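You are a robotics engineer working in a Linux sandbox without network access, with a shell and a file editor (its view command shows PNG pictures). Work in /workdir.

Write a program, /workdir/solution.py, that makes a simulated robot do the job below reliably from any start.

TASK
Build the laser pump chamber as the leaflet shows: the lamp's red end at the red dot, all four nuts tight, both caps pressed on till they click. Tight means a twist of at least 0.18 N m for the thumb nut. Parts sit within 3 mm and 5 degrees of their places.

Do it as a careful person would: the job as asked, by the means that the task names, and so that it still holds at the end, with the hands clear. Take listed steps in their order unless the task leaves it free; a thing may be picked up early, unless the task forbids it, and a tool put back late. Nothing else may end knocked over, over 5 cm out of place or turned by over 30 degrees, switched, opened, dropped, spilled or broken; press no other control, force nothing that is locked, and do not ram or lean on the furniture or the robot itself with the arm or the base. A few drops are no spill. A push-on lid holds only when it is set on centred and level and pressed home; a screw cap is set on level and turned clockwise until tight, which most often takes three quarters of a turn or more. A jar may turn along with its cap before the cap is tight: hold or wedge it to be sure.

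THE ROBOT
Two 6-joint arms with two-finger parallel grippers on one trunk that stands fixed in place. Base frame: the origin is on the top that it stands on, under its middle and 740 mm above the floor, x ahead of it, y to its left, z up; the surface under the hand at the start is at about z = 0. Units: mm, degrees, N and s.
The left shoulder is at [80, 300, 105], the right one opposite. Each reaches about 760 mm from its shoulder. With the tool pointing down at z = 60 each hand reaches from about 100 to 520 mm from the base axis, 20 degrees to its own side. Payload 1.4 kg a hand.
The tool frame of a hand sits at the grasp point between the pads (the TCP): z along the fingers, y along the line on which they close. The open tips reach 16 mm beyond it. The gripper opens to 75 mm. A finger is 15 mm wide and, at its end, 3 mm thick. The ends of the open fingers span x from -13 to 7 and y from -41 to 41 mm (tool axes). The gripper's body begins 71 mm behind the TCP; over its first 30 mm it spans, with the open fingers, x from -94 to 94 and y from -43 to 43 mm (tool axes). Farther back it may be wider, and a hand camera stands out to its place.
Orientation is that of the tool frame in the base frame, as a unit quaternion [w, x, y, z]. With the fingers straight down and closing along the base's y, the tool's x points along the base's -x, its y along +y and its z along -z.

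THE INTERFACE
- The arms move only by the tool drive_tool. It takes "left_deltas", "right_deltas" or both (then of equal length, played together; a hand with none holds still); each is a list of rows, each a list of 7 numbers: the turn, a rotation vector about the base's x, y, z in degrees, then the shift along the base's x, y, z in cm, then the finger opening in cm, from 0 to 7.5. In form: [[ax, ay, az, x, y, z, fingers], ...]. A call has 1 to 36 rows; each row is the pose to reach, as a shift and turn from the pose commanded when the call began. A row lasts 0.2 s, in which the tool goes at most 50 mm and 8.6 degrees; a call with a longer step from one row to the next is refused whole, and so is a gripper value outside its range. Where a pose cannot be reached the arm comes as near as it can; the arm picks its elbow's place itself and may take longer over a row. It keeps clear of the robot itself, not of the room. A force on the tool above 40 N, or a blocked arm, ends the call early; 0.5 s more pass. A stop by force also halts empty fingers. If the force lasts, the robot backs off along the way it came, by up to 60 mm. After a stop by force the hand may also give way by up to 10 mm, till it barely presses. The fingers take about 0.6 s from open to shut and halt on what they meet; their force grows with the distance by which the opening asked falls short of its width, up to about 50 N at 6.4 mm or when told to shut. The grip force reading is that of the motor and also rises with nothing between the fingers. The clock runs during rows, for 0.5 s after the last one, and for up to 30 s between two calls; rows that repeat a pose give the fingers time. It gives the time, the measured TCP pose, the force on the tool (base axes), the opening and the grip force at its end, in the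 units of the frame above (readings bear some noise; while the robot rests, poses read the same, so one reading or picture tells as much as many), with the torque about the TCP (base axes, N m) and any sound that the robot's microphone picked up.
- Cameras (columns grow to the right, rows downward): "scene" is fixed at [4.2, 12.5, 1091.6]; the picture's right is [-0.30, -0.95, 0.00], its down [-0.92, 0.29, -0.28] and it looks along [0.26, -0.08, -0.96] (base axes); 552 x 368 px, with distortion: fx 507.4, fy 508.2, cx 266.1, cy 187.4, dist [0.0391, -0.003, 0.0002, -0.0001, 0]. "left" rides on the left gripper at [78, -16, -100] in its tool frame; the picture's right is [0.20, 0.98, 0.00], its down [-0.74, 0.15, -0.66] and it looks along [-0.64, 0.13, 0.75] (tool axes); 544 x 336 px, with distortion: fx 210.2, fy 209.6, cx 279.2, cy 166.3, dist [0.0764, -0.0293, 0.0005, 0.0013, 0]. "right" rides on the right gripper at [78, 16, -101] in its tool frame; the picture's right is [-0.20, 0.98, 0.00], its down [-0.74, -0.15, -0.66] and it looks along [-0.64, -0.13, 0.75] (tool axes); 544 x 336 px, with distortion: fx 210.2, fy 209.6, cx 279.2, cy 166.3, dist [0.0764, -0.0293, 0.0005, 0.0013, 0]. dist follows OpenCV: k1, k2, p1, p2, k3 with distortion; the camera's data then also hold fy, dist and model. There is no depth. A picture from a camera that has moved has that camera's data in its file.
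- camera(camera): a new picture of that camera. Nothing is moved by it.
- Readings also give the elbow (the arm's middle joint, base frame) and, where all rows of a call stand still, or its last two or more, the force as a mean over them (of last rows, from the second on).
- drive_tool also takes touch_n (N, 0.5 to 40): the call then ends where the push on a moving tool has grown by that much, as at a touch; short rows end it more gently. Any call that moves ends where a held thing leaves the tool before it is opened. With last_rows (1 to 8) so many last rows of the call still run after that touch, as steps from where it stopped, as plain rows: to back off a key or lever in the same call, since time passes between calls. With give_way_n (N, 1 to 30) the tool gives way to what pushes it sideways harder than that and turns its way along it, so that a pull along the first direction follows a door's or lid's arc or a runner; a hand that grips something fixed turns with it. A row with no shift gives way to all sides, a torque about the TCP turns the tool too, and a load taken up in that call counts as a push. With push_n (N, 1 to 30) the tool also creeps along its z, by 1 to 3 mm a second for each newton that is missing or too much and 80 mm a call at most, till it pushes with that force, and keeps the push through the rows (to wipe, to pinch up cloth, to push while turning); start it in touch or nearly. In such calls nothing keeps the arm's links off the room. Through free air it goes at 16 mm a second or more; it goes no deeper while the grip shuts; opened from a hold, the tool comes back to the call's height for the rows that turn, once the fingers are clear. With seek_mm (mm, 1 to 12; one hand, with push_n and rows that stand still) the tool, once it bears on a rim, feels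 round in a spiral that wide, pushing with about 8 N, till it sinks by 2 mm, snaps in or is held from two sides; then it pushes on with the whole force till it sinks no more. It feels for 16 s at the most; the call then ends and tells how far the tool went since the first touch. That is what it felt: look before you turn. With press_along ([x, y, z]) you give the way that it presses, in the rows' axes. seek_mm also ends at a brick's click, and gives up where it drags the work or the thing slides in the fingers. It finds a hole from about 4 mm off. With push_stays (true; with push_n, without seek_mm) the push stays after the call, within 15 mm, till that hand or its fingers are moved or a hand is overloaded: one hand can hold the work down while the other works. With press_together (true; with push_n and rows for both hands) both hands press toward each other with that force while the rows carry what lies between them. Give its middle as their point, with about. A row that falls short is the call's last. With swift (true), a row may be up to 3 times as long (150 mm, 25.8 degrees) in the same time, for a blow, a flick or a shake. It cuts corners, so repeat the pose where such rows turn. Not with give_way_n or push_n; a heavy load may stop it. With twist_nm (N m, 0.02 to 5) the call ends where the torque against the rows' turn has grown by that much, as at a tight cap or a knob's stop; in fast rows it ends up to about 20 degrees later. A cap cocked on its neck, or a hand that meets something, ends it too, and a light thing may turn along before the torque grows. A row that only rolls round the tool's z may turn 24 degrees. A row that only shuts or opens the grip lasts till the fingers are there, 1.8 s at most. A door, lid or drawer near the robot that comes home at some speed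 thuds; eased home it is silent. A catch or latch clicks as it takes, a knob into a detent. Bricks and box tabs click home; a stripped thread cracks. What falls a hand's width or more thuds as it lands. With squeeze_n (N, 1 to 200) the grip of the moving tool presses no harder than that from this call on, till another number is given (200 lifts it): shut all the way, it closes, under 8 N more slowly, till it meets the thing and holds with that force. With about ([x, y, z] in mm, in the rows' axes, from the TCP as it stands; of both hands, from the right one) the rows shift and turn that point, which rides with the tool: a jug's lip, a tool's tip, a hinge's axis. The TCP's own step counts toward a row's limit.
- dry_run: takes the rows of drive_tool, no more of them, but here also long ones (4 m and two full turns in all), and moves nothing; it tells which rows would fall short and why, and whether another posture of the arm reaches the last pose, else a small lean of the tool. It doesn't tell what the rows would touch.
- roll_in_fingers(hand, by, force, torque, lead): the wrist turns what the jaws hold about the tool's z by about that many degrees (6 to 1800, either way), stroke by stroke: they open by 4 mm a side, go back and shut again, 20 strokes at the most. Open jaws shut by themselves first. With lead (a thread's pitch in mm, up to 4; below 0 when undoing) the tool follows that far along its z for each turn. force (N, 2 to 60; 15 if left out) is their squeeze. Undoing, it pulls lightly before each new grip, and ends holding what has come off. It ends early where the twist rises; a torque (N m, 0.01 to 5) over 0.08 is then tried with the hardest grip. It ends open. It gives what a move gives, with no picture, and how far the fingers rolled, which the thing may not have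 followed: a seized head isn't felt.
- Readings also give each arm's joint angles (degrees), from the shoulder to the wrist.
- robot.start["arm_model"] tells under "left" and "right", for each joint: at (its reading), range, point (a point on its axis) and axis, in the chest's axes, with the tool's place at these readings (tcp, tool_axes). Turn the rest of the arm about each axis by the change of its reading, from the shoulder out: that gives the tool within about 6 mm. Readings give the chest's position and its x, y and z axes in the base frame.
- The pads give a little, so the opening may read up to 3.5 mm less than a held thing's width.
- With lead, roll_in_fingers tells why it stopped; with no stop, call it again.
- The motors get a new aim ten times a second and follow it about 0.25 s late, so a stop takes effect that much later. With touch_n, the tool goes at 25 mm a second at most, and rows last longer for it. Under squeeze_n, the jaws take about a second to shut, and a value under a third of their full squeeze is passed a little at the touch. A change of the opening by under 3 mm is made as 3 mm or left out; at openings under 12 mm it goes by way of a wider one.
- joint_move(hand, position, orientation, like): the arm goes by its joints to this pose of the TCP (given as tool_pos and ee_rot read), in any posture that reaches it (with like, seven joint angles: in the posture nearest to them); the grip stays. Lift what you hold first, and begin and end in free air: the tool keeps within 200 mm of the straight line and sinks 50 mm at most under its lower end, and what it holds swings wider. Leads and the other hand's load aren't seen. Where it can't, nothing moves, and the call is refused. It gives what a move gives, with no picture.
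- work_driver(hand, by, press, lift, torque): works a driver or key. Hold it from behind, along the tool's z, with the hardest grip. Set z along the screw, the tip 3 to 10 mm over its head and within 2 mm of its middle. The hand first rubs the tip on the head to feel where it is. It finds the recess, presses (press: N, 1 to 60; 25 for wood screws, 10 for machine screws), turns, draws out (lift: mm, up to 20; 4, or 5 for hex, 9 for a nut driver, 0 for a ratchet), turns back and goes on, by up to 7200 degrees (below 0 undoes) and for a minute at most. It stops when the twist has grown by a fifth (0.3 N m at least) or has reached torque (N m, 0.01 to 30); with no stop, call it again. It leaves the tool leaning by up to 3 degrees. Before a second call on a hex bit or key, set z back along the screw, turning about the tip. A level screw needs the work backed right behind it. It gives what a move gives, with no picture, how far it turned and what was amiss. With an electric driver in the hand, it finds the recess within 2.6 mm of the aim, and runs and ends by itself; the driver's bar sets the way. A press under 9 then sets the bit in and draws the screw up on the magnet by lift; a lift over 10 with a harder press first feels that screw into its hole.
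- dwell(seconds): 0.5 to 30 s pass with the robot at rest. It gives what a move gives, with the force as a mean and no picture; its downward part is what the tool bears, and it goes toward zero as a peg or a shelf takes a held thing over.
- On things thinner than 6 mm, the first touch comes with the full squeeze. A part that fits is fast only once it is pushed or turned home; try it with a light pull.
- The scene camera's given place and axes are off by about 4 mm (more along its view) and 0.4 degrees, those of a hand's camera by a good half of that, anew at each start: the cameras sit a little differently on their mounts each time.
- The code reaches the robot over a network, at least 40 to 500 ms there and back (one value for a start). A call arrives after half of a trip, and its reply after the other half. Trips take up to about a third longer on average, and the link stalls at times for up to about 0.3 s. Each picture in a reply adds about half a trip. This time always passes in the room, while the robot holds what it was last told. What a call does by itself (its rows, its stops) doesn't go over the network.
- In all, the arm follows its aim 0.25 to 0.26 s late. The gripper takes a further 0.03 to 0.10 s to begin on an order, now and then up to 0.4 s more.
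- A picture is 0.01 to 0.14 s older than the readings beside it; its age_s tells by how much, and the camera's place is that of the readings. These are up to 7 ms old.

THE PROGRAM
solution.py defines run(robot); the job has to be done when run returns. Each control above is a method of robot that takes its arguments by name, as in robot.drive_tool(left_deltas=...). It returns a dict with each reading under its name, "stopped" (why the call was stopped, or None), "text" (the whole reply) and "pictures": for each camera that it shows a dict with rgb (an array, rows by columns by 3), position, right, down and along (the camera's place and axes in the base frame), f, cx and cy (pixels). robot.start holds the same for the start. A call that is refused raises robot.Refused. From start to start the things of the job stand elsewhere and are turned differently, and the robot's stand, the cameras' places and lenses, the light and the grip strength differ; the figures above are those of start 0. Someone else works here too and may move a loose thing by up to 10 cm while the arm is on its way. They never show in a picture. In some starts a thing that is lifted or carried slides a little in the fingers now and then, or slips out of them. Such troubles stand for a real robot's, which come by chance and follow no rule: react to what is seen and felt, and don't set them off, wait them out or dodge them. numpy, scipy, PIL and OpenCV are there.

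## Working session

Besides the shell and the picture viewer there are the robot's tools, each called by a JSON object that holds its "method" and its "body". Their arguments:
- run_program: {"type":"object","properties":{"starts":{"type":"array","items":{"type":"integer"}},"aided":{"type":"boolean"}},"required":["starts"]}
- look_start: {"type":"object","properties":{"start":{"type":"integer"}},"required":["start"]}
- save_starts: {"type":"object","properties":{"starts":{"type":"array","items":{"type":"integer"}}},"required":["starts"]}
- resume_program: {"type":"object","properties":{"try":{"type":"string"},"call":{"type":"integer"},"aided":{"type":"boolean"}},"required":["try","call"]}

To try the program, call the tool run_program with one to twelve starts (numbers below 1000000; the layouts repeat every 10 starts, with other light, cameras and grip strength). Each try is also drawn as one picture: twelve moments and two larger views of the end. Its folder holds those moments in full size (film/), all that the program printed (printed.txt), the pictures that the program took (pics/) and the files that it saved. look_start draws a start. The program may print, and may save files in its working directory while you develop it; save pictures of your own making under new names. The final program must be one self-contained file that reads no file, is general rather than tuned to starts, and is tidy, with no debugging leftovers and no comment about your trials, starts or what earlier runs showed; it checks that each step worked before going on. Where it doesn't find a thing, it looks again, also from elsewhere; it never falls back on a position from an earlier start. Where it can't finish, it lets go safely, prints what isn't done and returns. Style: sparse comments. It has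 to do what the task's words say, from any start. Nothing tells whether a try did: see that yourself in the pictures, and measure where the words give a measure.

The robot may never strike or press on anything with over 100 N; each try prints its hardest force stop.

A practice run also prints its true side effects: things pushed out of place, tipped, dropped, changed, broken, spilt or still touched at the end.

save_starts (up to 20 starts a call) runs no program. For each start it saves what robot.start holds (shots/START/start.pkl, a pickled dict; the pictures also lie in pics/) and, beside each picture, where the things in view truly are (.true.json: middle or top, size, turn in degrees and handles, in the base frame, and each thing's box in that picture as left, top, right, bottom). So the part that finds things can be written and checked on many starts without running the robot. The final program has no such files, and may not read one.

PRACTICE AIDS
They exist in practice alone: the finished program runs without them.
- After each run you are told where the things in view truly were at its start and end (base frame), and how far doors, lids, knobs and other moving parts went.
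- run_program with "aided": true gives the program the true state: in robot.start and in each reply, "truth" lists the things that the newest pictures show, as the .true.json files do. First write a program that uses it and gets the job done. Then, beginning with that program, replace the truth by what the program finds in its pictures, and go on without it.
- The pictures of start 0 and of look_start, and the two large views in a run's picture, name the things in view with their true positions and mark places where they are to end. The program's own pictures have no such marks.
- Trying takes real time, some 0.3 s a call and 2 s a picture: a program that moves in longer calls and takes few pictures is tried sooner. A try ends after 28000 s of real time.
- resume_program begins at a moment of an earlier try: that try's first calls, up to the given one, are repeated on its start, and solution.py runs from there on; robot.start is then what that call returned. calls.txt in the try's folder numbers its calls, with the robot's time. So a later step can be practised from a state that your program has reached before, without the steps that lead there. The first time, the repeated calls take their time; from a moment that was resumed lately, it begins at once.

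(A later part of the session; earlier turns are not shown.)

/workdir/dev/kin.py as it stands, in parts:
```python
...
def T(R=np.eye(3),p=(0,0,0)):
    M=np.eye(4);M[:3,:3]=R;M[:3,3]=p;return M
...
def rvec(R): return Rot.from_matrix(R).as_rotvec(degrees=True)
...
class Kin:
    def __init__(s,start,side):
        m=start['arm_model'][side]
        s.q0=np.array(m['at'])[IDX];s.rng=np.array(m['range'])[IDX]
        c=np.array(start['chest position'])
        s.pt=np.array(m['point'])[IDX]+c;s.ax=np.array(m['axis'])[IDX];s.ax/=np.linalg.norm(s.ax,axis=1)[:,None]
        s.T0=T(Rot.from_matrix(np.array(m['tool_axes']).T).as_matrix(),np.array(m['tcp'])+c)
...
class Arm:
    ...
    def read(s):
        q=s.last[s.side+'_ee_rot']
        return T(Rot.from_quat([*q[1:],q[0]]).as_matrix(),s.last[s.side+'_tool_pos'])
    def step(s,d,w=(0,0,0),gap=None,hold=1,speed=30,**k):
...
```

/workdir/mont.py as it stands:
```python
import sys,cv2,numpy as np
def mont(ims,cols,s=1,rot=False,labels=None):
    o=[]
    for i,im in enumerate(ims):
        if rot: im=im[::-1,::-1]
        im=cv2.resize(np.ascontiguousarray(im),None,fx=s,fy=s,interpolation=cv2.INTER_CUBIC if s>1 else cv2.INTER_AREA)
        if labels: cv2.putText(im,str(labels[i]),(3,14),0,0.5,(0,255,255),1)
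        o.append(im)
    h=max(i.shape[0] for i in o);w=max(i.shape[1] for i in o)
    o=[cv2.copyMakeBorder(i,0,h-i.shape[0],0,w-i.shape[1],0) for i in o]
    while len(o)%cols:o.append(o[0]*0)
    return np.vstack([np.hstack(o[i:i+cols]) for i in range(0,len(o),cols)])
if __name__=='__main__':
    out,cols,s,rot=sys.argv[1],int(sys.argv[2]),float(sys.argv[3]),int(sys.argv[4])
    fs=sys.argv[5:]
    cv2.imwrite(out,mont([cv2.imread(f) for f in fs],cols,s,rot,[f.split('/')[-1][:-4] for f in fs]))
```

View /workdir/v/a.png

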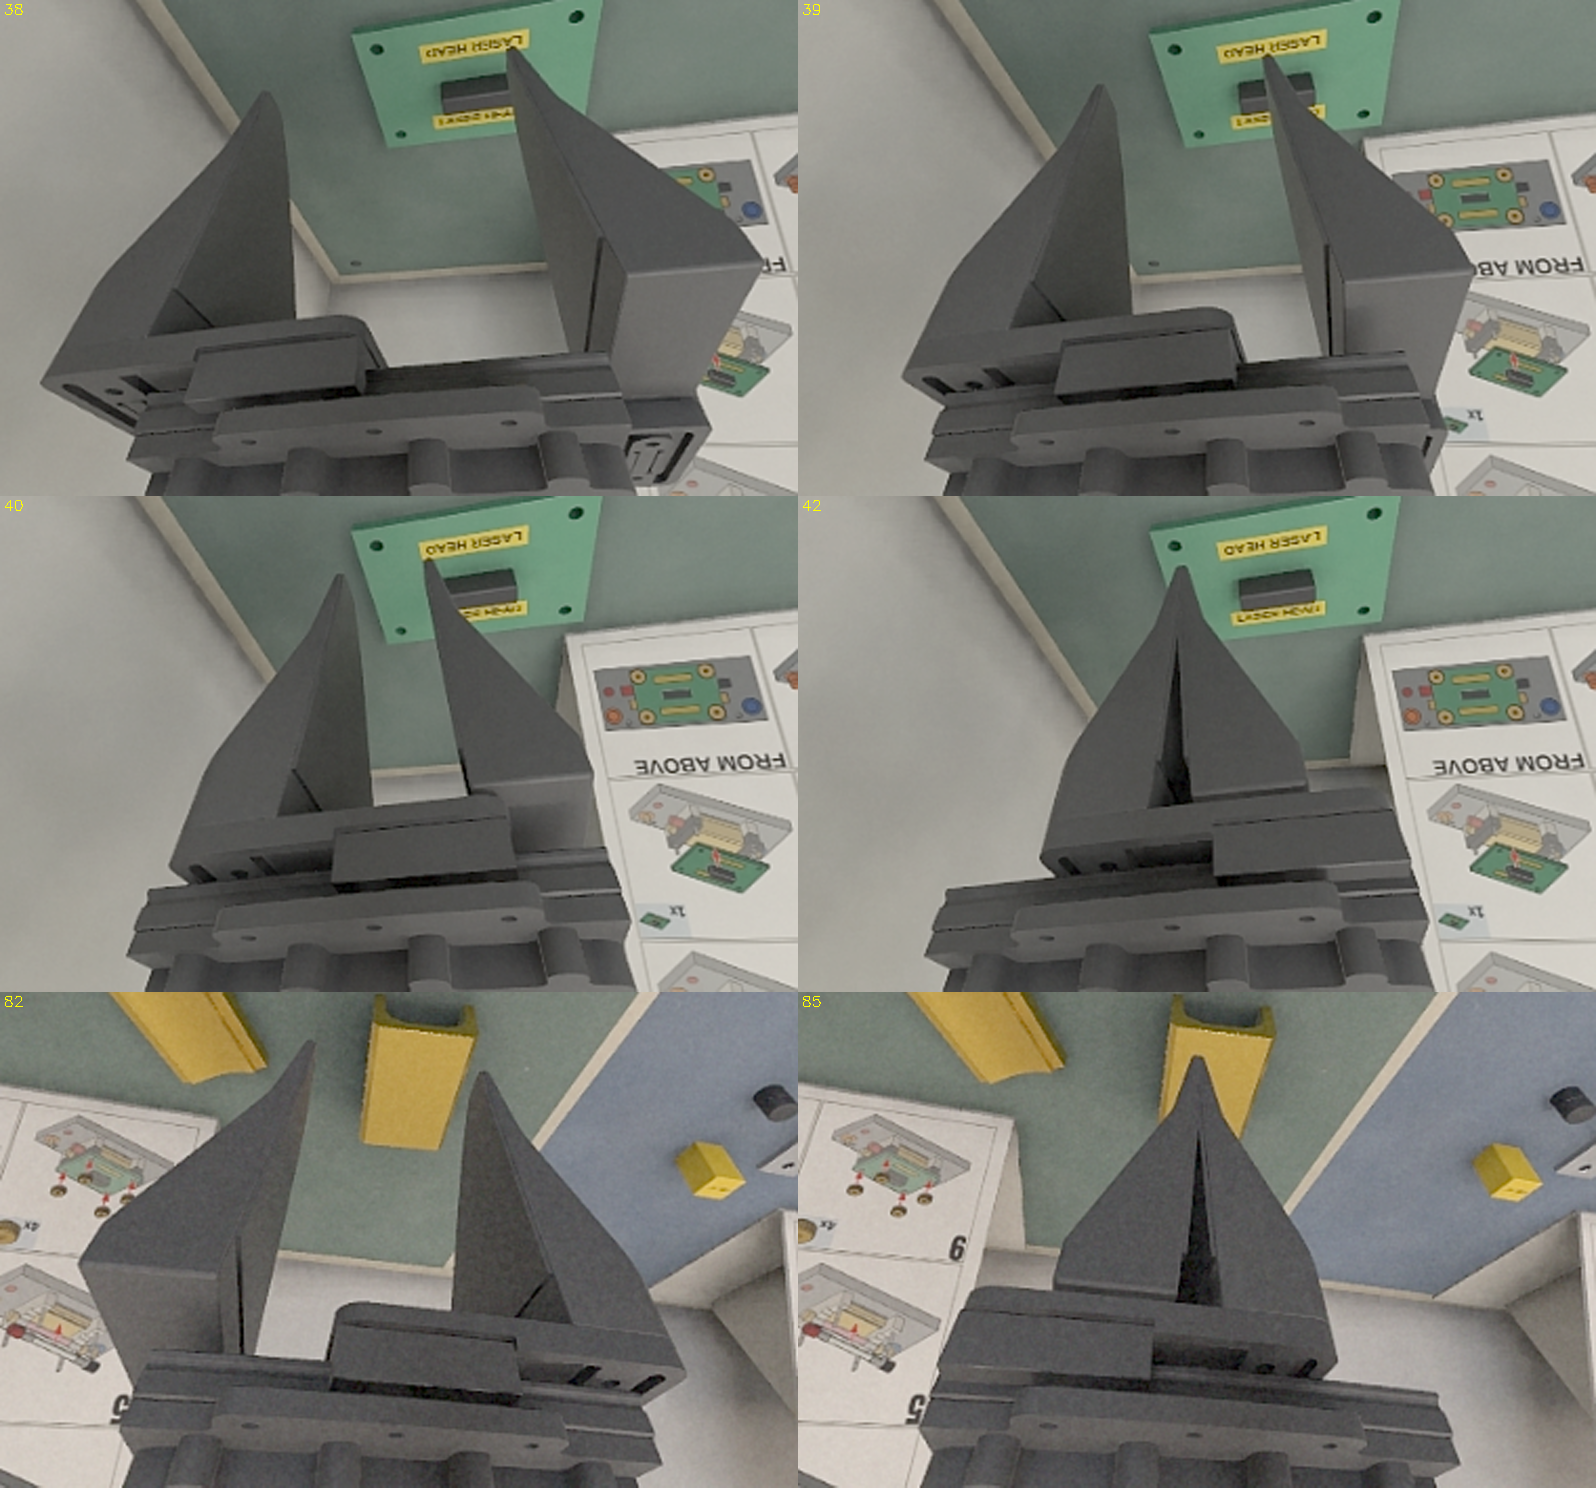

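```bash
cd /workdir; cat > dev/vis.py <<'E'
import math
import cv2
import numpy as np
from scipy.spatial import ConvexHull
from kin import *

def inv(M):
    return T(M[:3,:3].T,-M[:3,:3].T@M[:3,3])
def apply(M,P):
    return np.asarray(P,float)@M[:3,:3].T+M[:3,3]
def unit(v):
    v=np.asarray(v,float);return v/np.maximum(np.linalg.norm(v,axis=-1,keepdims=True),1e-9)
def twist(x):
    return T(cv2.Rodrigues(np.radians(np.asarray(x[3:6],float)))[0],x[:3])
def flat(x,y,yaw=0,z=0): return twist([x,y,z,0,0,yaw])

class Shape:
    def __init__(s,step=3.):
        s.step=step;s.rows=[];s.tubes=[];s.solids=[];s._E=None
    def line(s,a,b,n1,n2,trim=1.,n=None):
        a=np.array(a,float);b=np.array(b,float);L=np.linalg.norm(b-a)
        if L<2*trim+.2:return s
        n=n or max(1,round(round(L)/s.step))
        for t in trim/L+(1-2*trim/L)*(np.arange(n)+.5)/n:
            s.rows.append(np.r_[a+(b-a)*t,(b-a)/L,n1,n2])
        return s
    def ring(s,c,r,axis=(0,0,1),rim=False,n=20):
        axis=np.array(axis,float);u=unit(np.cross(axis,[.3,.5,.81]));v=np.cross(axis,u)
        for t in np.arange(n)*2*math.pi/n:
            e=u*math.cos(t)+v*math.sin(t)
            s.rows.append(np.r_[np.array(c)+r*e,np.cross(axis,e),axis,e if rim else axis])
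        return s
    def solid(s,pts):
        eq=ConvexHull(np.array(pts,float)).equations
        s.solids.append((np.unique(eq.round(4),axis=0),np.array(pts,float)));return s
    def cyl(s,a,b,r,ends=(True,True),side=True,n=20):
        a=np.array(a,float);b=np.array(b,float);d=unit(b-a)
        if ends[0]:s.ring(a,r,-d,True,n)
        if ends[1]:s.ring(b,r,d,True,n)
        if side:s.tubes.append((a,b,r,max(2,round(round(np.linalg.norm(b-a))/s.step))))
        u=unit(np.cross(d,[.3,.5,.81]));v=np.cross(d,u)
        return s.solid([e+r*(u*math.cos(t)+v*math.sin(t)) for e in (a,b) for t in np.arange(12)*math.pi/6])
    def prism(s,prof,half,axis,c=(0,0,0),smooth=()):
        u=np.eye(3)[1-axis];w=np.eye(3)[axis]
        P=np.array([np.array(c)+u*a+[0,0,b] for a,b in prof],float)
        D=unit(np.roll(P,-1,0)-P);N=np.outer(D[:,2],u)-np.outer(D@u,[0,0,1])
        for i in range(len(P)):
            j=(i+1)%len(P)
            if i not in smooth:s.line(P[i]-w*half,P[i]+w*half,N[i-1],N[i])
            for e in (-1,1):s.line(P[i]+e*w*half,P[j]+e*w*half,N[i],e*w,trim=0 if i in smooth or j in smooth else 1)
        return s
    def block(s,lo,hi):
        return s.solid([(x,y,z) for x in (lo[0],hi[0]) for y in (lo[1],hi[1]) for z in (lo[2],hi[2])])
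    def box(s,lo,hi):
        s.prism([(lo[0],lo[2]),(hi[0],lo[2]),(hi[0],hi[2]),(lo[0],hi[2])],(hi[1]-lo[1])/2,1,(0,(hi[1]+lo[1])/2,0))
        return s.block(lo,hi)
    def edges(s,eye,cull=True):
        if s._E is None:s._E=np.array(s.rows).reshape(-1,12)
        E=s._E;V=unit(eye-E[:,:3]);f1=(V*E[:,6:9]).sum(1);f2=(V*E[:,9:]).sum(1)
        P=[E[:,:3]];D=[E[:,3:6]];ok=[np.maximum(f1,f2)>.08]
        for a,b,r,n in s.tubes:
            d=unit(b-a);v=eye-a;v=v-d*(v@d);L=np.linalg.norm(v);v/=L;k=min(r/L,.99)
            for e in (-1,1):
                o=r*(v*k+e*np.cross(d,v)*math.sqrt(1-k*k))
                P.append(a+o+np.outer((np.arange(n)+.5)/n,b-a));D.append(np.tile(d,(n,1)));ok.append(np.full(n,k<.9))
        P,D,ok=np.vstack(P),np.vstack(D),np.concatenate(ok)
        ok&=~s.hides(eye,P)
        return (P[ok],D[ok]) if cull else (P,D,ok)
    def hides(s,eye,P,grow=-.35):
        out=np.zeros(len(P),bool);d=P-eye
        for eq,_ in s.solids:
            num=grow-(eq[:,:3]@eye+eq[:,3]);den=d@eq[:,:3].T
            t=num/np.where(np.abs(den)<1e-9,1e-9,den)
            lo=np.where(den<0,t,0).max(1);hi=np.where(den>=0,t,1).min(1)
            out|=np.maximum(lo,0)<np.minimum(hi,1)
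        return out

class View:
    def __init__(s,pic,tool=None,gap=75,side=None):
        s.rgb=pic['rgb'];s.img=s.rgb.astype(np.float32)
        s.f=np.array([pic['f'],pic.get('fy',pic['f'])]);s.c=np.array([pic['cx'],pic['cy']]);s.dist=np.array(pic.get('dist',np.zeros(5)),float)
        R=Rot.from_matrix(np.array([pic['right'],pic['down'],pic['along']]).T).as_matrix()
        s.read=T(R,pic['position']);s.pose=s.read.copy();s.tool=tool;s.gap=gap;s.side=side
        s.free=np.ones(s.img.shape[:2],bool);s.free[:3]=s.free[-3:]=False;s.free[:,:3]=s.free[:,-3:]=False
    def project(s,X):
        z=np.maximum(X[...,2],1e-3);x=X[...,0]/z;y=X[...,1]/z
        r=np.minimum(x*x+y*y,2.6);k1,k2,p1,p2,k3=s.dist;g=1+r*(k1+r*(k2+r*k3))
        return np.stack([x*g+2*p1*x*y+p2*(r+2*x*x),y*g+p1*(r+2*y*y)+2*p2*x*y],-1)*s.f+s.c
    def rays(s,uv):
        K=np.array([[s.f[0],0,s.c[0]],[0,s.f[1],s.c[1]],[0,0,1]])
        n=cv2.undistortPoints(np.array(uv,float).reshape(-1,1,2),K,s.dist).reshape(-1,2)
        return np.c_[n,np.ones(len(n))]
    def inside(s,uv):
        h,w=s.free.shape;i=np.clip(uv.round(),0,[w-1,h-1]).astype(int)
        return s.free[i[...,1],i[...,0]]
    def outline(s,shape,M,others=()):
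        P,D=shape.edges(inv(M)[:3,3]);X=apply(M,P);uv=s.project(X)
        t=s.project(apply(M,P+.2*D))-uv
        ok=s.inside(uv)&(X[:,2]>15)&(np.linalg.norm(t,axis=1)*X[:,2]>.05*s.f[0])
        for o,Mo in others:
            Mi=inv(Mo);ok&=~o.hides(Mi[:3,3],apply(Mi,X),.0)
        t=unit(t[ok])
        return P[ok],uv[ok],np.c_[-t[:,1],t[:,0]]
    def profiles(s,uv,n,reach):
        k=np.arange(-reach-1.5,reach+1.6,.5)
        g=uv[:,None]+n[:,None]*k[:,None];t=np.c_[n[:,1],-n[:,0]][:,None];acc=0
        for a in (-1.2,0,1.2):
            m=(g+a*t).astype(np.float32);acc=acc+cv2.remap(s.img,m[...,0],m[...,1],cv2.INTER_CUBIC,borderMode=cv2.BORDER_REPLICATE)/3
        d=(acc[:,3:-1]+acc[:,4:]-acc[:,:-4]-acc[:,1:-3])/2
        return k[2:-2],np.linalg.norm(d,axis=2)
    def snap(s,uv,n,reach):
        k,g=s.profiles(uv,n,reach)
        peak=(g[:,1:-1]>=g[:,:-2])&(g[:,1:-1]>g[:,2:])
        q=np.where(peak,g[:,1:-1]/(g[:,1:-1]+25)*np.exp(-.5*(k[1:-1]/(.7*reach))**2),0)
        i=q.argmax(1)+1;r=np.arange(len(i));a,b,c=g[r,i-1],g[r,i],g[r,i+1]
        off=k[i]+.25*(a-c)/np.minimum(a-2*b+c,-1e-6)
        w=np.where(q.max(1)>0,b*b/(b*b+144),0)
        return np.where(w>0,off,0),w

def fit(terms,sigma,reaches=(6,4,3,2,2),x=None,noise=.6):
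    sigma=np.array(sigma,float);x=np.zeros(len(sigma)) if x is None else np.array(x,float)
    for reach in reaches:
        data=[]
        for v,shape,place,others in terms:
            P,uv,n=v.outline(shape,place(x),others(x) if callable(others) else others)
            if len(P)==0:continue
            off,w=v.snap(uv,n,reach)
            r0=(v.project(apply(place(x),P))*n).sum(1)
            J=np.stack([((v.project(apply(place(x+d),P))*n).sum(1)-r0)/.01 for d in np.eye(len(x))*.01],1)
            data.append((J,off,w))
        if not data:return x,dict(n=0,good=0,cov=np.diag(sigma**2),rms=9)
        J,off,w=(np.concatenate(a) for a in zip(*data));d=np.zeros(len(x))
        for c in np.geomspace(reach/2,max(.45,reach/5),5):
            r=off-J@d;ww=w/(1+(r/c)**2)**2/noise**2
            H=J.T@(J*ww[:,None])+np.diag(sigma**-2)
            d=np.linalg.solve(H,J.T@(ww*off)-x/sigma**2)
        x=x+d
    r=off-J@d;good=w*np.exp(-.5*(r/.7)**2)
    return x,dict(n=len(r),good=good.mean(),cov=np.linalg.inv(H),rms=math.sqrt((ww*r*r).sum()/max(ww.sum(),1e-9)))

def shift_search(v,shape,M,others=(),span=30,turns=(0,),top=1):
    g=cv2.GaussianBlur(v.img,(0,0),1.3);gx=cv2.Sobel(g,cv2.CV_32F,1,0)/8;gy=cv2.Sobel(g,cv2.CV_32F,0,1)/8
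    G=[]
    for a in np.arange(8)*math.pi/8:
        m=np.linalg.norm(gx*math.cos(a)+gy*math.sin(a),axis=2);o=np.linalg.norm(gy*math.cos(a)-gx*math.sin(a),axis=2)
        m=np.maximum(m-o,0);G.append(np.pad(np.where(v.free,m/(m+4),.15),span,constant_values=.15))
    out=[]
    for t in turns:
        Mt=twist([0,0,0,0,0,t])@M
        P,uv,n=v.outline(shape,Mt,others)
        if len(P)<10:continue
        k=np.round(np.arctan2(n[:,1],n[:,0])/(math.pi/8)).astype(int)%8;S=0
        for (u,w),j in zip(uv.round().astype(int),k):S=S+G[j][w:w+2*span+1,u:u+2*span+1]
        S/=len(P);w,u=np.unravel_index(S.argmax(),S.shape);c=uv.mean(0)
        a,b=unit(v.rays([c,c+[u-span,w-span]]))
        out.append((S.max(),twist([0,0,0,*np.degrees(np.cross(a,b))])@Mt))
    return sorted(out,key=lambda o:-o[0])[:top]

def draw(v,items,scale=2,box=None,gamma=.7):
    im=cv2.resize((255*(v.img[...,::-1]/255)**gamma).astype(np.uint8),None,fx=scale,fy=scale,interpolation=cv2.INTER_CUBIC)
    for i,(sh,M) in enumerate(items):
        P,uv,n=v.outline(sh,M,items[:i]+items[i+1:])
        for p in ((uv+.5)*scale-.5).round().astype(int):cv2.circle(im,tuple(map(int,p)),0 if scale<2.5 else 1,(255,0,255) if i%2==0 else (255,255,0),-1)
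    if box is not None:im=im[int(box[1]*scale):int(box[3]*scale),int(box[0]*scale):int(box[2]*scale)]
    return im
def mkview(l):
    tag,side,r,pic=l;q=r[side+'_ee_rot']
    return View(pic,T(Rot.from_quat([*q[1:],q[0]]).as_matrix(),r[side+'_tool_pos']),r[side+'_finger_gap'],side)
E
cat > /tmp/t.py <<'E'
import sys;sys.path.insert(0,'/workdir/dev');sys.path.insert(0,'/workdir')
from vis import *
import pickle
from mont import mont
log=pickle.load(open('runs/004_start18/log.pkl','rb'))
for side in ('right','left'):
    Ms=[inv(v.tool)@v.read for v in [mkview(l) for l in log if l[1]==side]]
    print(side,np.round(np.mean(Ms,0),4),np.round(np.std(Ms,0),4)[:3].ravel())
for i in range(6):
    s=pickle.load(open(f'shots/{i}/start.pkl','rb'))
    print([np.round((inv(v.tool)@v.read)[:3,3],1) for v in [mkview(('',sd,s,s['pictures'][sd])) for sd in ('right','left')]])
def g(i): return (255*(log[i][3]['rgb'][...,::-1]/255.)**.6).astype(np.uint8)
im=cv2.resize(g(35)[130:310,100:470],None,fx=4.3,fy=4.3,interpolation=cv2.INTER_CUBIC)
cv2.imwrite('v/a.png',im)
E
python3 /tmp/t.py
```

```text
right [[-2.04500e-01 -7.38800e-01 -6.42100e-01  7.81264e+01]
 [ 9.78900e-01 -1.53700e-01 -1.35000e-01  1.63821e+01]
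 [ 1.10000e-03 -6.56200e-01  7.54600e-01 -9.96643e+01]
 [ 0.00000e+00  0.00000e+00  0.00000e+00  1.00000e+00]] [8.000e-04 5.000e-04 6.000e-04 2.898e-01 2.000e-04 9.000e-04 9.000e-04
 3.143e-01 9.000e-04 6.000e-04 5.000e-04 1.660e-01]
left [[ 2.014000e-01 -7.391000e-01 -6.428000e-01  7.871040e+01]
 [ 9.795000e-01  1.527000e-01  1.313000e-01 -1.566050e+01]
 [ 1.100000e-03 -6.561000e-01  7.547000e-01 -1.014379e+02]
 [ 0.000000e+00  0.000000e+00  0.000000e+00  1.000000e+00]] [8.000e-04 6.000e-04 7.000e-04 4.232e-01 2.000e-04 8.000e-04 9.000e-04
 7.298e-01 1.000e-03 6.000e-04 6.000e-04 2.446e-01]
[array([ 78.2,  15.8, -99.5]), array([  76.8,  -16.8, -101.2])]
[array([ 77.7,  15.9, -99.5]), array([  78.1,  -15.2, -101. ])]
[array([ 79.1,  16.2, -99.2]), array([  78.8,  -18.4, -101.5])]
[array([ 78. ,  15.6, -99.7]), array([  76.5,  -15.5, -101.6])]
[array([ 77.3,  16.3, -99.5]), array([  78. ,  -14.5, -102.1])]
[array([ 78.1,  15.8, -99.7]), array([  76.8,  -16.4, -101.1])]
```

View /workdir/v/a.png

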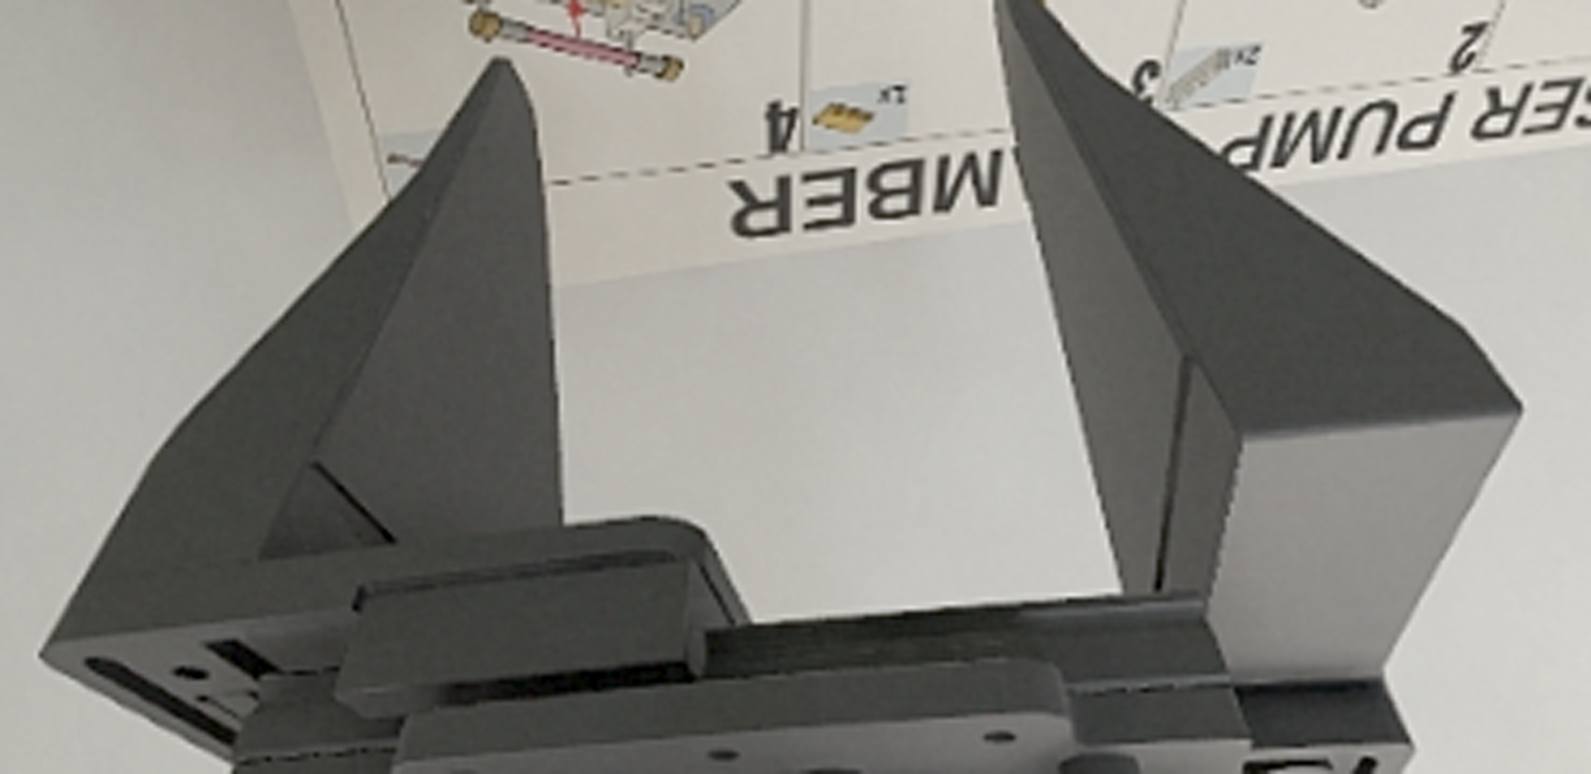

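```bash
cd /workdir; cat > dev/models0.py <<'E'
from vis import *
Z=(0,0,1)
def base(p):
    s=Shape(4);h=p['h']
    lo,hi=(-p['W']/2+p['ox'],-p['L']/2,0),(p['W']/2+p['ox'],p['L']/2,h)
    for e in (-1,1):
        for z,n in ((h,Z),(0,None)):
            x=p['ox']+e*p['W']/2;y=e*p['L']/2
            s.line((x,lo[1],z),(x,hi[1],z),(e,0,0),n or (e,0,0),n=50);s.line((lo[0],y,z),(hi[0],y,z),(0,e,0),n or (0,e,0),n=24)
    s.block(lo,hi)
    for e in (-1,1):
        s.ring((p['px'],e*p['py'],h),p['pr'],n=28)
        s.cyl((p['px'],e*p['py'],h),(p['px'],e*p['py'],p['ph']),p['pin'],(False,True),side=False);s.tubes.append((np.array((p['px'],e*p['py'],h+1)),np.array((p['px'],e*p['py'],p['ph']-1)),p['pin'],4))
        s.ring((p['sx'],e*p['sy'],h),p['sr'],n=8)
        for f in (-1,1):
            a=np.array([f*p['ax'],e*p['ay'],0])
            s.cyl(a+[0,0,h],a+[0,0,p['top']],p['r'],(False,False),side=False)
            s.tubes.append((a+[0,0,h+1],a+[0,0,p['top']-3],p['r'],14))
            s.ring(a+[0,0,p['top']],p['rt'],rim=True,n=10)
    s.ring((p['rx'],p['ry'],h),p['rr'],n=24)
    return s
BASE=dict(h=12,W=110,L=250,ox=0,px=31,py=108,pr=14,ph=24,pin=4.5,sx=46,sy=80,sr=1.5,ax=36,ay=54,top=70,r=3,rt=2,rx=-12,ry=-108,rr=8)
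def rough_mask(v):
    m=np.zeros(v.free.shape,np.uint8)
    poly=np.array([(100,336),(98,275),(135,228),(205,135),(226,135),(240,238),(310,245),(320,115),(345,112),(450,200),(480,232),(450,336)])
    if v.side=='left':poly[:,0]=558-poly[:,0]-0
    cv2.fillPoly(m,[poly],1);v.free&=m==0
E
cat > /tmp/t.py <<'E'
import sys;sys.path.insert(0,'/workdir/dev');sys.path.insert(0,'/workdir')
from models0 import *
import pickle
from mont import mont
log=pickle.load(open('runs/004_start18/log.pkl','rb'))
sh=base(BASE);ims=[];B=flat(337,-4);res={}
for i,l in enumerate(log):
    if l[0]!='base':continue
    v=mkview(l);rough_mask(v)
    M=inv(v.read)@B;best=[]
    for sc,M1 in shift_search(v,sh,M,span=40,turns=(-6,-3,0,3,6),top=3):
        f=lambda x,M1=M1:M1@twist(x)
        x,q=fit([(v,sh,f,())],[10,10,10,4,4,4],(12,10,8,6,4,3,2));best.append((q['good'],f(x)))
    g,M=max(best,key=lambda b:b[0]);res[i]=M
    tool=B@inv(M)@inv(v.read)@v.tool
    print(i,round(g,2),np.round(v.tool[:3,3]),np.round(tool[:3,3]-v.tool[:3,3],1),np.round(rvec(tool[:3,:3]@v.tool[:3,:3].T),1))
    if i in (2,7,10,12,50,53):ims.append(draw(v,[(sh,M)],1.5))
cv2.imwrite('v/a.png',mont(ims,2,1,True))
pickle.dump(res,open('/tmp/res.pkl','wb'))
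E
time python3 /tmp/t.py
```

```text
1 0.64 [371. -61. 115.] [ 4.5 -1.2 -4. ] [-2.5 -1.5  0.5]
2 0.45 [370.  -0. 116.] [-0.  -1.8  1.4] [-0.7 -1.9  1.6]
3 0.69 [389.   1. 151.] [ 0.5  1.7 -6.3] [-3.  -2.9  0.1]
4 0.48 [352.  39. 113.] [-0.1 -3.8 -1.3] [-2.5 -1.6  0.1]
5 0.66 [349.   2. 113.] [ 2.  -1.2 -4.5] [-2.3 -1.3  0.9]
6 0.72 [338. -20. 106.] [ 2.8 -3.7 -2.6] [-2.7 -1.4  0.5]
7 0.63 [333. -80. 112.] [-0.7 -5.9 -2.3] [-2.5 -2.3  0.8]
8 0.66 [336. -39. 110.] [ 6.7 -2.2 -5.8] [-2.4 -1.7  0.9]
9 0.63 [335. -22. 105.] [ 9.4 -0.1 -4.6] [-3.2 -1.2  0.9]
10 0.53 [335. -53. 107.] [ 9.  -2.9 -1.4] [-0.9  1.2  1.5]
11 0.42 [330.  -1. 103.] [-0.8  2.4 -0. ] [-2.  -1.5  0.6]
12 0.71 [334. -53. 107.] [ 0.9 -4.7 -4.1] [-2.9 -1.1  0.2]
13 0.63 [334. -99. 126.] [ 0.8 -3.7 -1.6] [-2.6 -0.8  0.3]
44 0.52 [372.  59. 115.] [ 4.  -4.9  1.2] [ 0.1 -1.7  1.7]
45 0.49 [371.   1. 116.] [ 1.8 -4.6  2.1] [-1.4 -2.3  0.8]
46 0.74 [389.  -0. 151.] [ 5.9 -6.5 -8.8] [ 1.5 -3.2  2.7]
47 0.42 [352. -39. 111.] [ 2.1 -4.4 -1.6] [ 1.7 -2.2  3.5]
48 0.5 [348.  -1. 114.] [ 7.5 -5.5 -2.1] [2.4 0.2 3.1]
49 0.6 [337.  20. 106.] [ 9.  -4.6 -6.2] [ 1.2 -0.4  2.2]
50 0.64 [333.  79. 111.] [ 6.  -6.  -5.7] [ 1.8 -1.   2.3]
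51 0.7 [334.  41. 110.] [ 9.1 -1.9 -7. ] [ 1.2 -0.9  1.9]
52 0.8 [336.  22. 104.] [ 8.6  0.8 -7.3] [ 1.1 -1.6  1.9]
53 0.39 [334.  52. 107.] [13.1  2.5  2. ] [-3.4  1.6  2.4]
54 0.42 [331.   0. 102.] [ 0.5 -0.2  1.2] [-2.5 -1.6 -1.1]
55 0.65 [334.  54. 108.] [ 5.3 -5.8 -6.6] [ 1.8 -0.1  2.5]
56 0.48 [334. 100. 126.] [8.1 1.4 1.5] [1.5 1.7 2.5]
real	0m4.790s
user	0m4.516s
sys	0m0.408s
```

View /workdir/v/a.png

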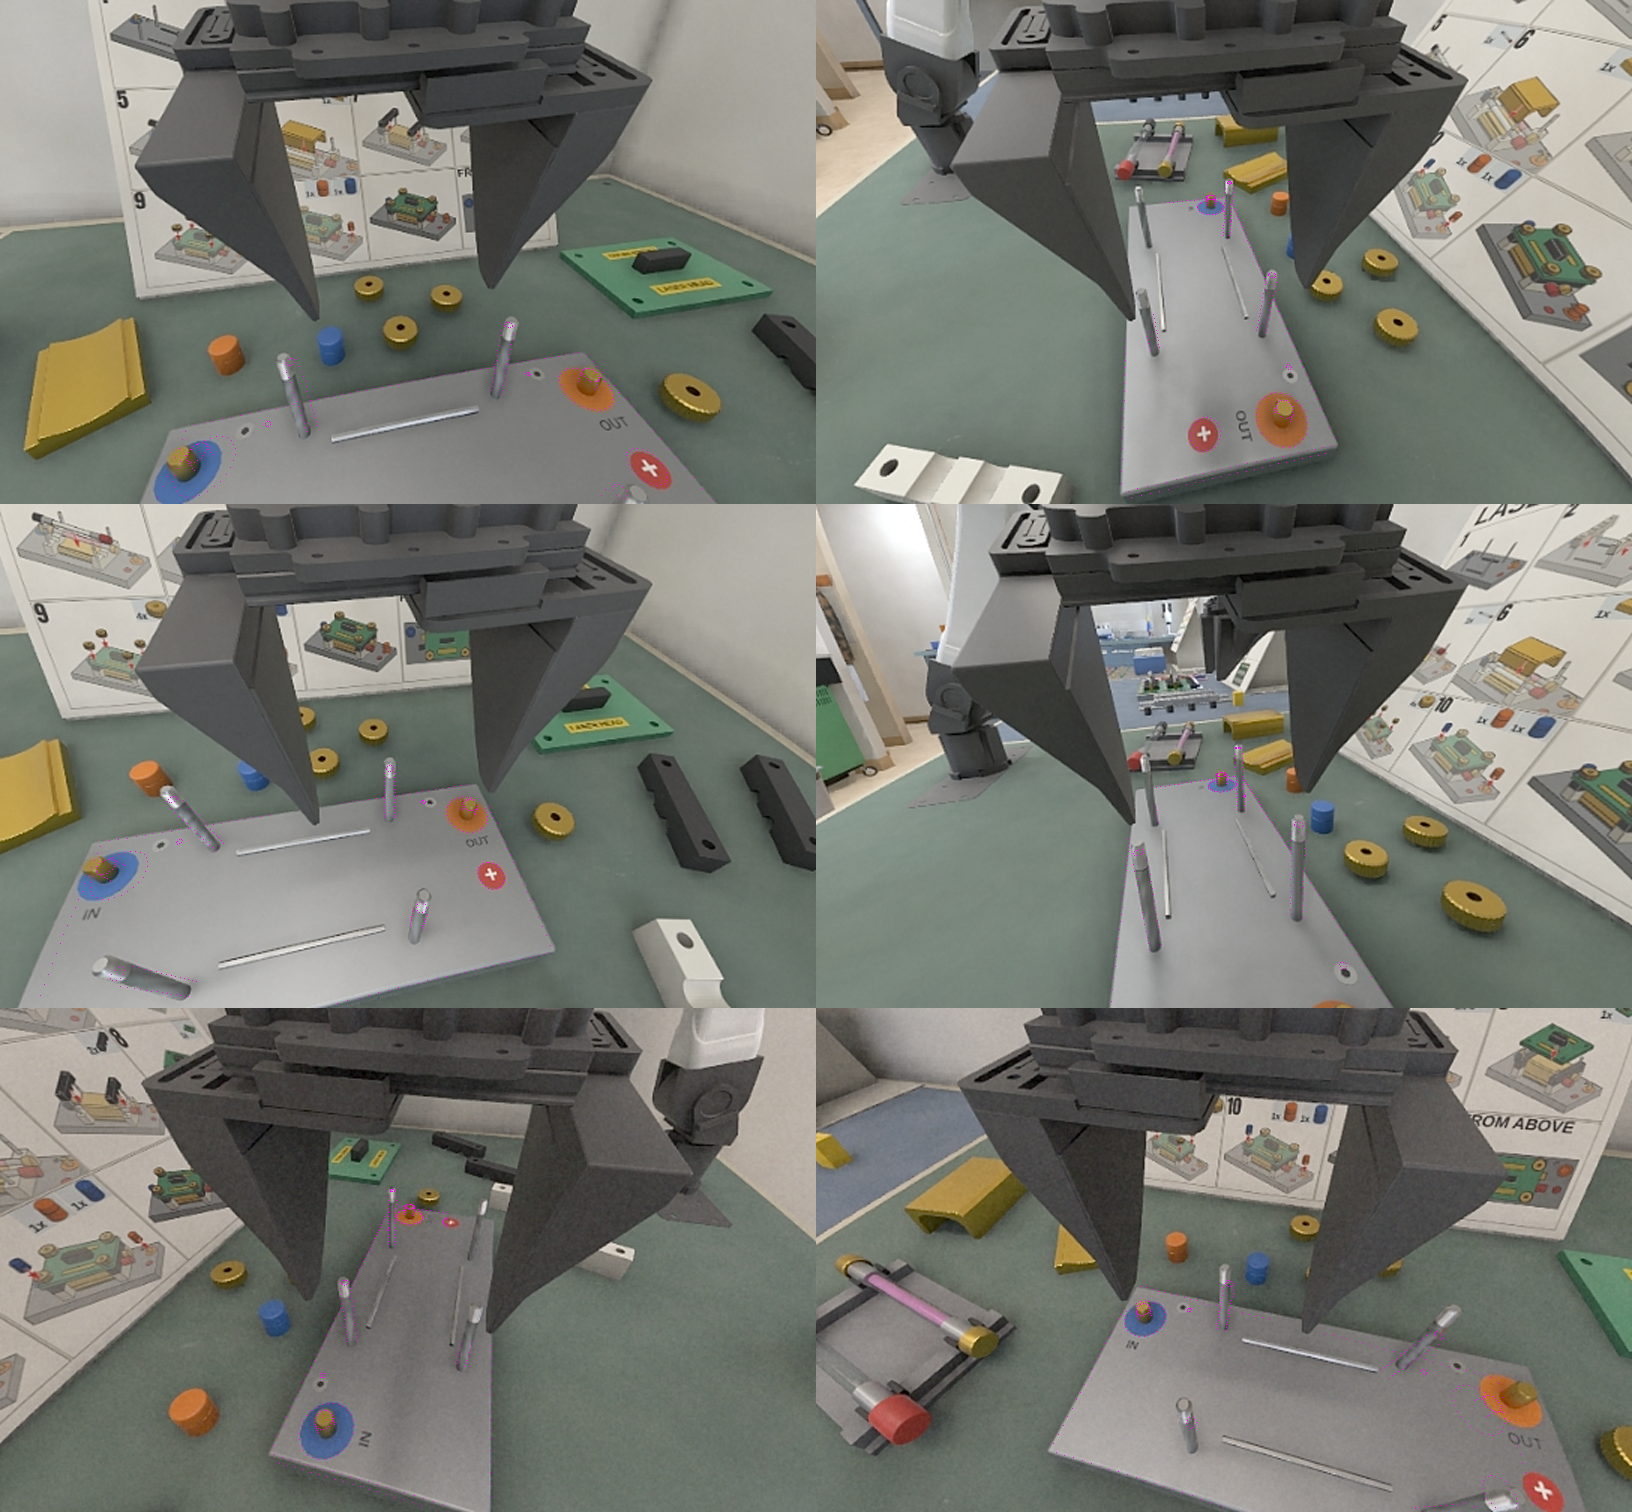

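```bash
cd /workdir; cat > dev/bundle.py <<'E'
from vis import *
def bundle(make,p,free,views,poses,reaches=(8,6,4,3,2,2),psig=10,pose_sig=(10,10,10,5,5,5),verbose=True):
    p=dict(p);poses=list(poses);k=len(free);nv=len(views)
    for reach in reaches:
        sh=make(p);shs=[make({**p,a:p[a]+1e-3}) for a in free]
        rows=[]
        for j,(v,M) in enumerate(zip(views,poses)):
            eye=inv(M)[:3,3];P,D,ok=sh.edges(eye,False);X=apply(M,P);uv=v.project(X)
            t=v.project(apply(M,P+.2*D))-uv;ok&=v.inside(uv)&(X[:,2]>15)&(np.linalg.norm(t,axis=1)*X[:,2]>.05*v.f[0])
            if ok.sum()<5:continue
            t=unit(t[ok]);n=np.c_[-t[:,1],t[:,0]];P=P[ok];uv=uv[ok]
            off,w=v.snap(uv,n,reach);J=np.zeros((len(P),k+6*nv))
            for a,s2 in enumerate(shs):
                P2=s2.edges(eye,False)[0]
                if len(P2)==len(ok):J[:,a]=((v.project(apply(M,P2[ok]))-uv)*n).sum(1)/1e-3
            for a,d in enumerate(np.eye(6)*1e-3):J[:,k+6*j+a]=((v.project(apply(M@twist(d),P))-uv)*n).sum(1)/1e-3
            rows.append((J,off,w))
        J,off,w=(np.concatenate(a) for a in zip(*rows));d=np.zeros(J.shape[1])
        for c in np.geomspace(reach/2,max(.4,reach/5),5):
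            r=off-J@d;ww=w/(1+(r/c)**2)**2
            H=J.T@(J*ww[:,None])+np.diag(np.r_[[psig]*k,list(pose_sig)*nv]**-2.);d=np.linalg.solve(H,J.T@(ww*off))
        for a,name in enumerate(free):p[name]+=d[a]
        poses=[M@twist(d[k+6*j:k+6*j+6]) for j,M in enumerate(poses)]
    r=off-J@d;sd=np.sqrt(np.diag(np.linalg.inv(H)))*.4
    if verbose:print(' '.join(f'{a}={p[a]:.2f}({sd[i]:.2f})' for i,a in enumerate(free)),'| good',round((w*np.exp(-.5*(r/.7)**2)).mean(),3),'rms',round(math.sqrt((ww*r*r).sum()/ww.sum()),3))
    return p,poses
E
cat > /tmp/t.py <<'E'
import sys;sys.path.insert(0,'/workdir/dev');sys.path.insert(0,'/workdir')
from models0 import *
from bundle import *
import pickle
from mont import mont
log=pickle.load(open('runs/004_start18/log.pkl','rb'));res=pickle.load(open('/tmp/res.pkl','rb'))
V={i:mkview(log[i]) for i in res}
for v in V.values():rough_mask(v)
p=dict(BASE,L=260,py=112,ry=-112,sy=83,top=72)
I=[3,5,6,7,8,9,12,13,46,49,50,51,52,55,10,53]
free=[k for k in p if k not in('ax','ay')]
p,poses=bundle(base,p,free,[V[i] for i in I],[res[i] for i in I],(14,12,10,8,6,4,3,2,2))
sh=base(p);B=flat(337,-4)
for it in range(2):
  for i,v in V.items():
    M=inv(v.read)@B;best=[]
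    for sc,M1 in shift_search(v,sh,M,span=40,turns=(-6,-3,0,3,6),top=3):
        f=lambda x,M1=M1:M1@twist(x)
        x,q=fit([(v,sh,f,())],[10,10,10,4,4,4],(12,10,8,6,4,3,2));best.append((q['good'],f(x)))
    g,M=max(best,key=lambda b:b[0]);res[i]=M
    tool=B@inv(M)@inv(v.read)@v.tool
    if it:print(i,round(g,2),np.round(v.tool[:3,3]),np.round(tool[:3,3]-v.tool[:3,3],1),np.round(rvec(tool[:3,:3]@v.tool[:3,:3].T),1))
  p,poses=bundle(base,p,free,list(V.values()),[res[i] for i in V],(6,4,3,2,2));sh=base(p)
res=dict(zip(V,poses))
cv2.imwrite('v/a.png',mont([draw(V[i],[(sh,res[i])],3,(0,0,544,170)) for i in (7,10,11)],1,1,True))
pickle.dump(res,open('/tmp/res2.pkl','wb'))
E
time python3 /tmp/t.py
```

```text
h=0.17(0.18) W=108.24(0.07) L=247.18(0.13) ox=-0.30(0.04) px=29.95(0.05) py=106.88(0.06) pr=13.77(0.02) ph=14.04(0.18) pin=3.91(0.03) sx=44.33(0.10) sy=83.10(0.06) sr=-0.00(0.05) top=59.45(0.19) r=2.92(0.01) rt=1.90(0.02) rx=-15.59(0.09) ry=-109.80(0.10) rr=4.18(0.05) | good 0.763 rms 0.169
h=0.12(0.15) W=108.76(0.07) L=247.67(0.13) ox=0.01(0.04) px=30.30(0.05) py=106.81(0.05) pr=13.93(0.02) ph=14.28(0.15) pin=4.05(0.02) sx=45.09(0.09) sy=82.71(0.08) sr=0.00(0.05) top=60.00(0.17) r=2.89(0.01) rt=1.83(0.02) rx=-16.63(0.08) ry=-110.69(0.09) rr=3.99(0.04) | good 0.568 rms 0.199
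1 0.51 [371. -61. 115.] [ -1.8  -5.7 -12.6] [ 0.9 -3.4  2.7]
2 0.5 [370.  -0. 116.] [-2.1 -2.1 -9.1] [ 0.2 -2.2  2.2]
3 0.63 [389.   1. 151.] [ 2.6 -1.9 -9.5] [0.3 0.1 1.9]
4 0.46 [352.  39. 113.] [  0.3  -2.5 -11.1] [-3.7 -0.4 -0.9]
5 0.45 [349.   2. 113.] [  1.4  -2.3 -11.6] [-4.5 -0.  -0.8]
6 0.82 [338. -20. 106.] [  2.5  -4.2 -16.8] [-2.3 -1.7  0.7]
7 0.78 [333. -80. 112.] [  0.4  -4.3 -15.8] [-2.5 -1.9  0.9]
8 0.71 [336. -39. 110.] [  6.9  -2.7 -19. ] [-2.1 -1.7  1.2]
9 0.54 [335. -22. 105.] [  8.8   1.2 -12.4] [-2.1 -0.3  1.1]
10 0.41 [335. -53. 107.] [ 7.5 -6.3 -6.6] [2.5 0.9 0.2]
11 0.48 [330.  -1. 103.] [ -1.2   2.2 -12.8] [-2.  -1.8  0.6]
12 0.81 [334. -53. 107.] [  0.6  -5.5 -18.1] [-2.4 -1.4  0.3]
13 0.8 [334. -99. 126.] [  1.1  -1.6 -17.1] [-2.3 -1.4  0.4]
44 0.45 [372.  59. 115.] [ 5.1  0.5 -7.8] [-4.   0.1 -0.6]
45 0.42 [371.   1. 116.] [-3.6 -6.5 -1.9] [-2.9 -2.  -0.2]
46 0.77 [389.  -0. 151.] [  5.4  -5.6 -16.7] [ 0.  -2.1  1.8]
47 0.38 [352. -39. 111.] [ 2.4 -2.  -8.9] [ 2.3 -0.   3.9]
48 0.41 [348.  -1. 114.] [ 6.9 -2.6 -5.3] [1.7 2.6 2.5]
49 0.56 [337.  20. 106.] [  9.1  -2.4 -20.2] [ 0.4 -0.4  1.8]
50 0.76 [333.  79. 111.] [  5.3  -7.5 -19.8] [ 1.6 -1.5  2.2]
51 0.52 [334.  41. 110.] [  8.2   0.  -12.5] [-2.3 -1.5  3.3]
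52 0.88 [336.  22. 104.] [  8.3   0.3 -21.4] [ 1.5 -1.9  2. ]
53 0.33 [334.  52. 107.] [ 9.   0.5 -2.1] [-4.3  1.3  3.2]
54 0.42 [331.   0. 102.] [ 1.5  0.4 -8. ] [-3.1  0.2 -1.6]
55 0.66 [334.  54. 108.] [  5.2  -6.2 -19.9] [ 1.6 -0.3  2.4]
56 0.56 [334. 100. 126.] [ 10.5  -0.3 -17.6] [-2.7  1.2  1.8]
h=0.10(0.15) W=108.77(0.07) L=247.30(0.13) ox=-0.02(0.04) px=30.27(0.05) py=106.71(0.05) pr=13.90(0.02) ph=14.29(0.15) pin=4.06(0.02) sx=45.93(0.08) sy=83.39(0.08) sr=0.00(0.05) top=60.07(0.16) r=2.86(0.01) rt=1.85(0.02) rx=-16.57(0.08) ry=-110.48(0.09) rr=3.98(0.04) | good 0.58 rms 0.198
real	0m23.152s
user	0m25.429s
sys	0m0.298s
```

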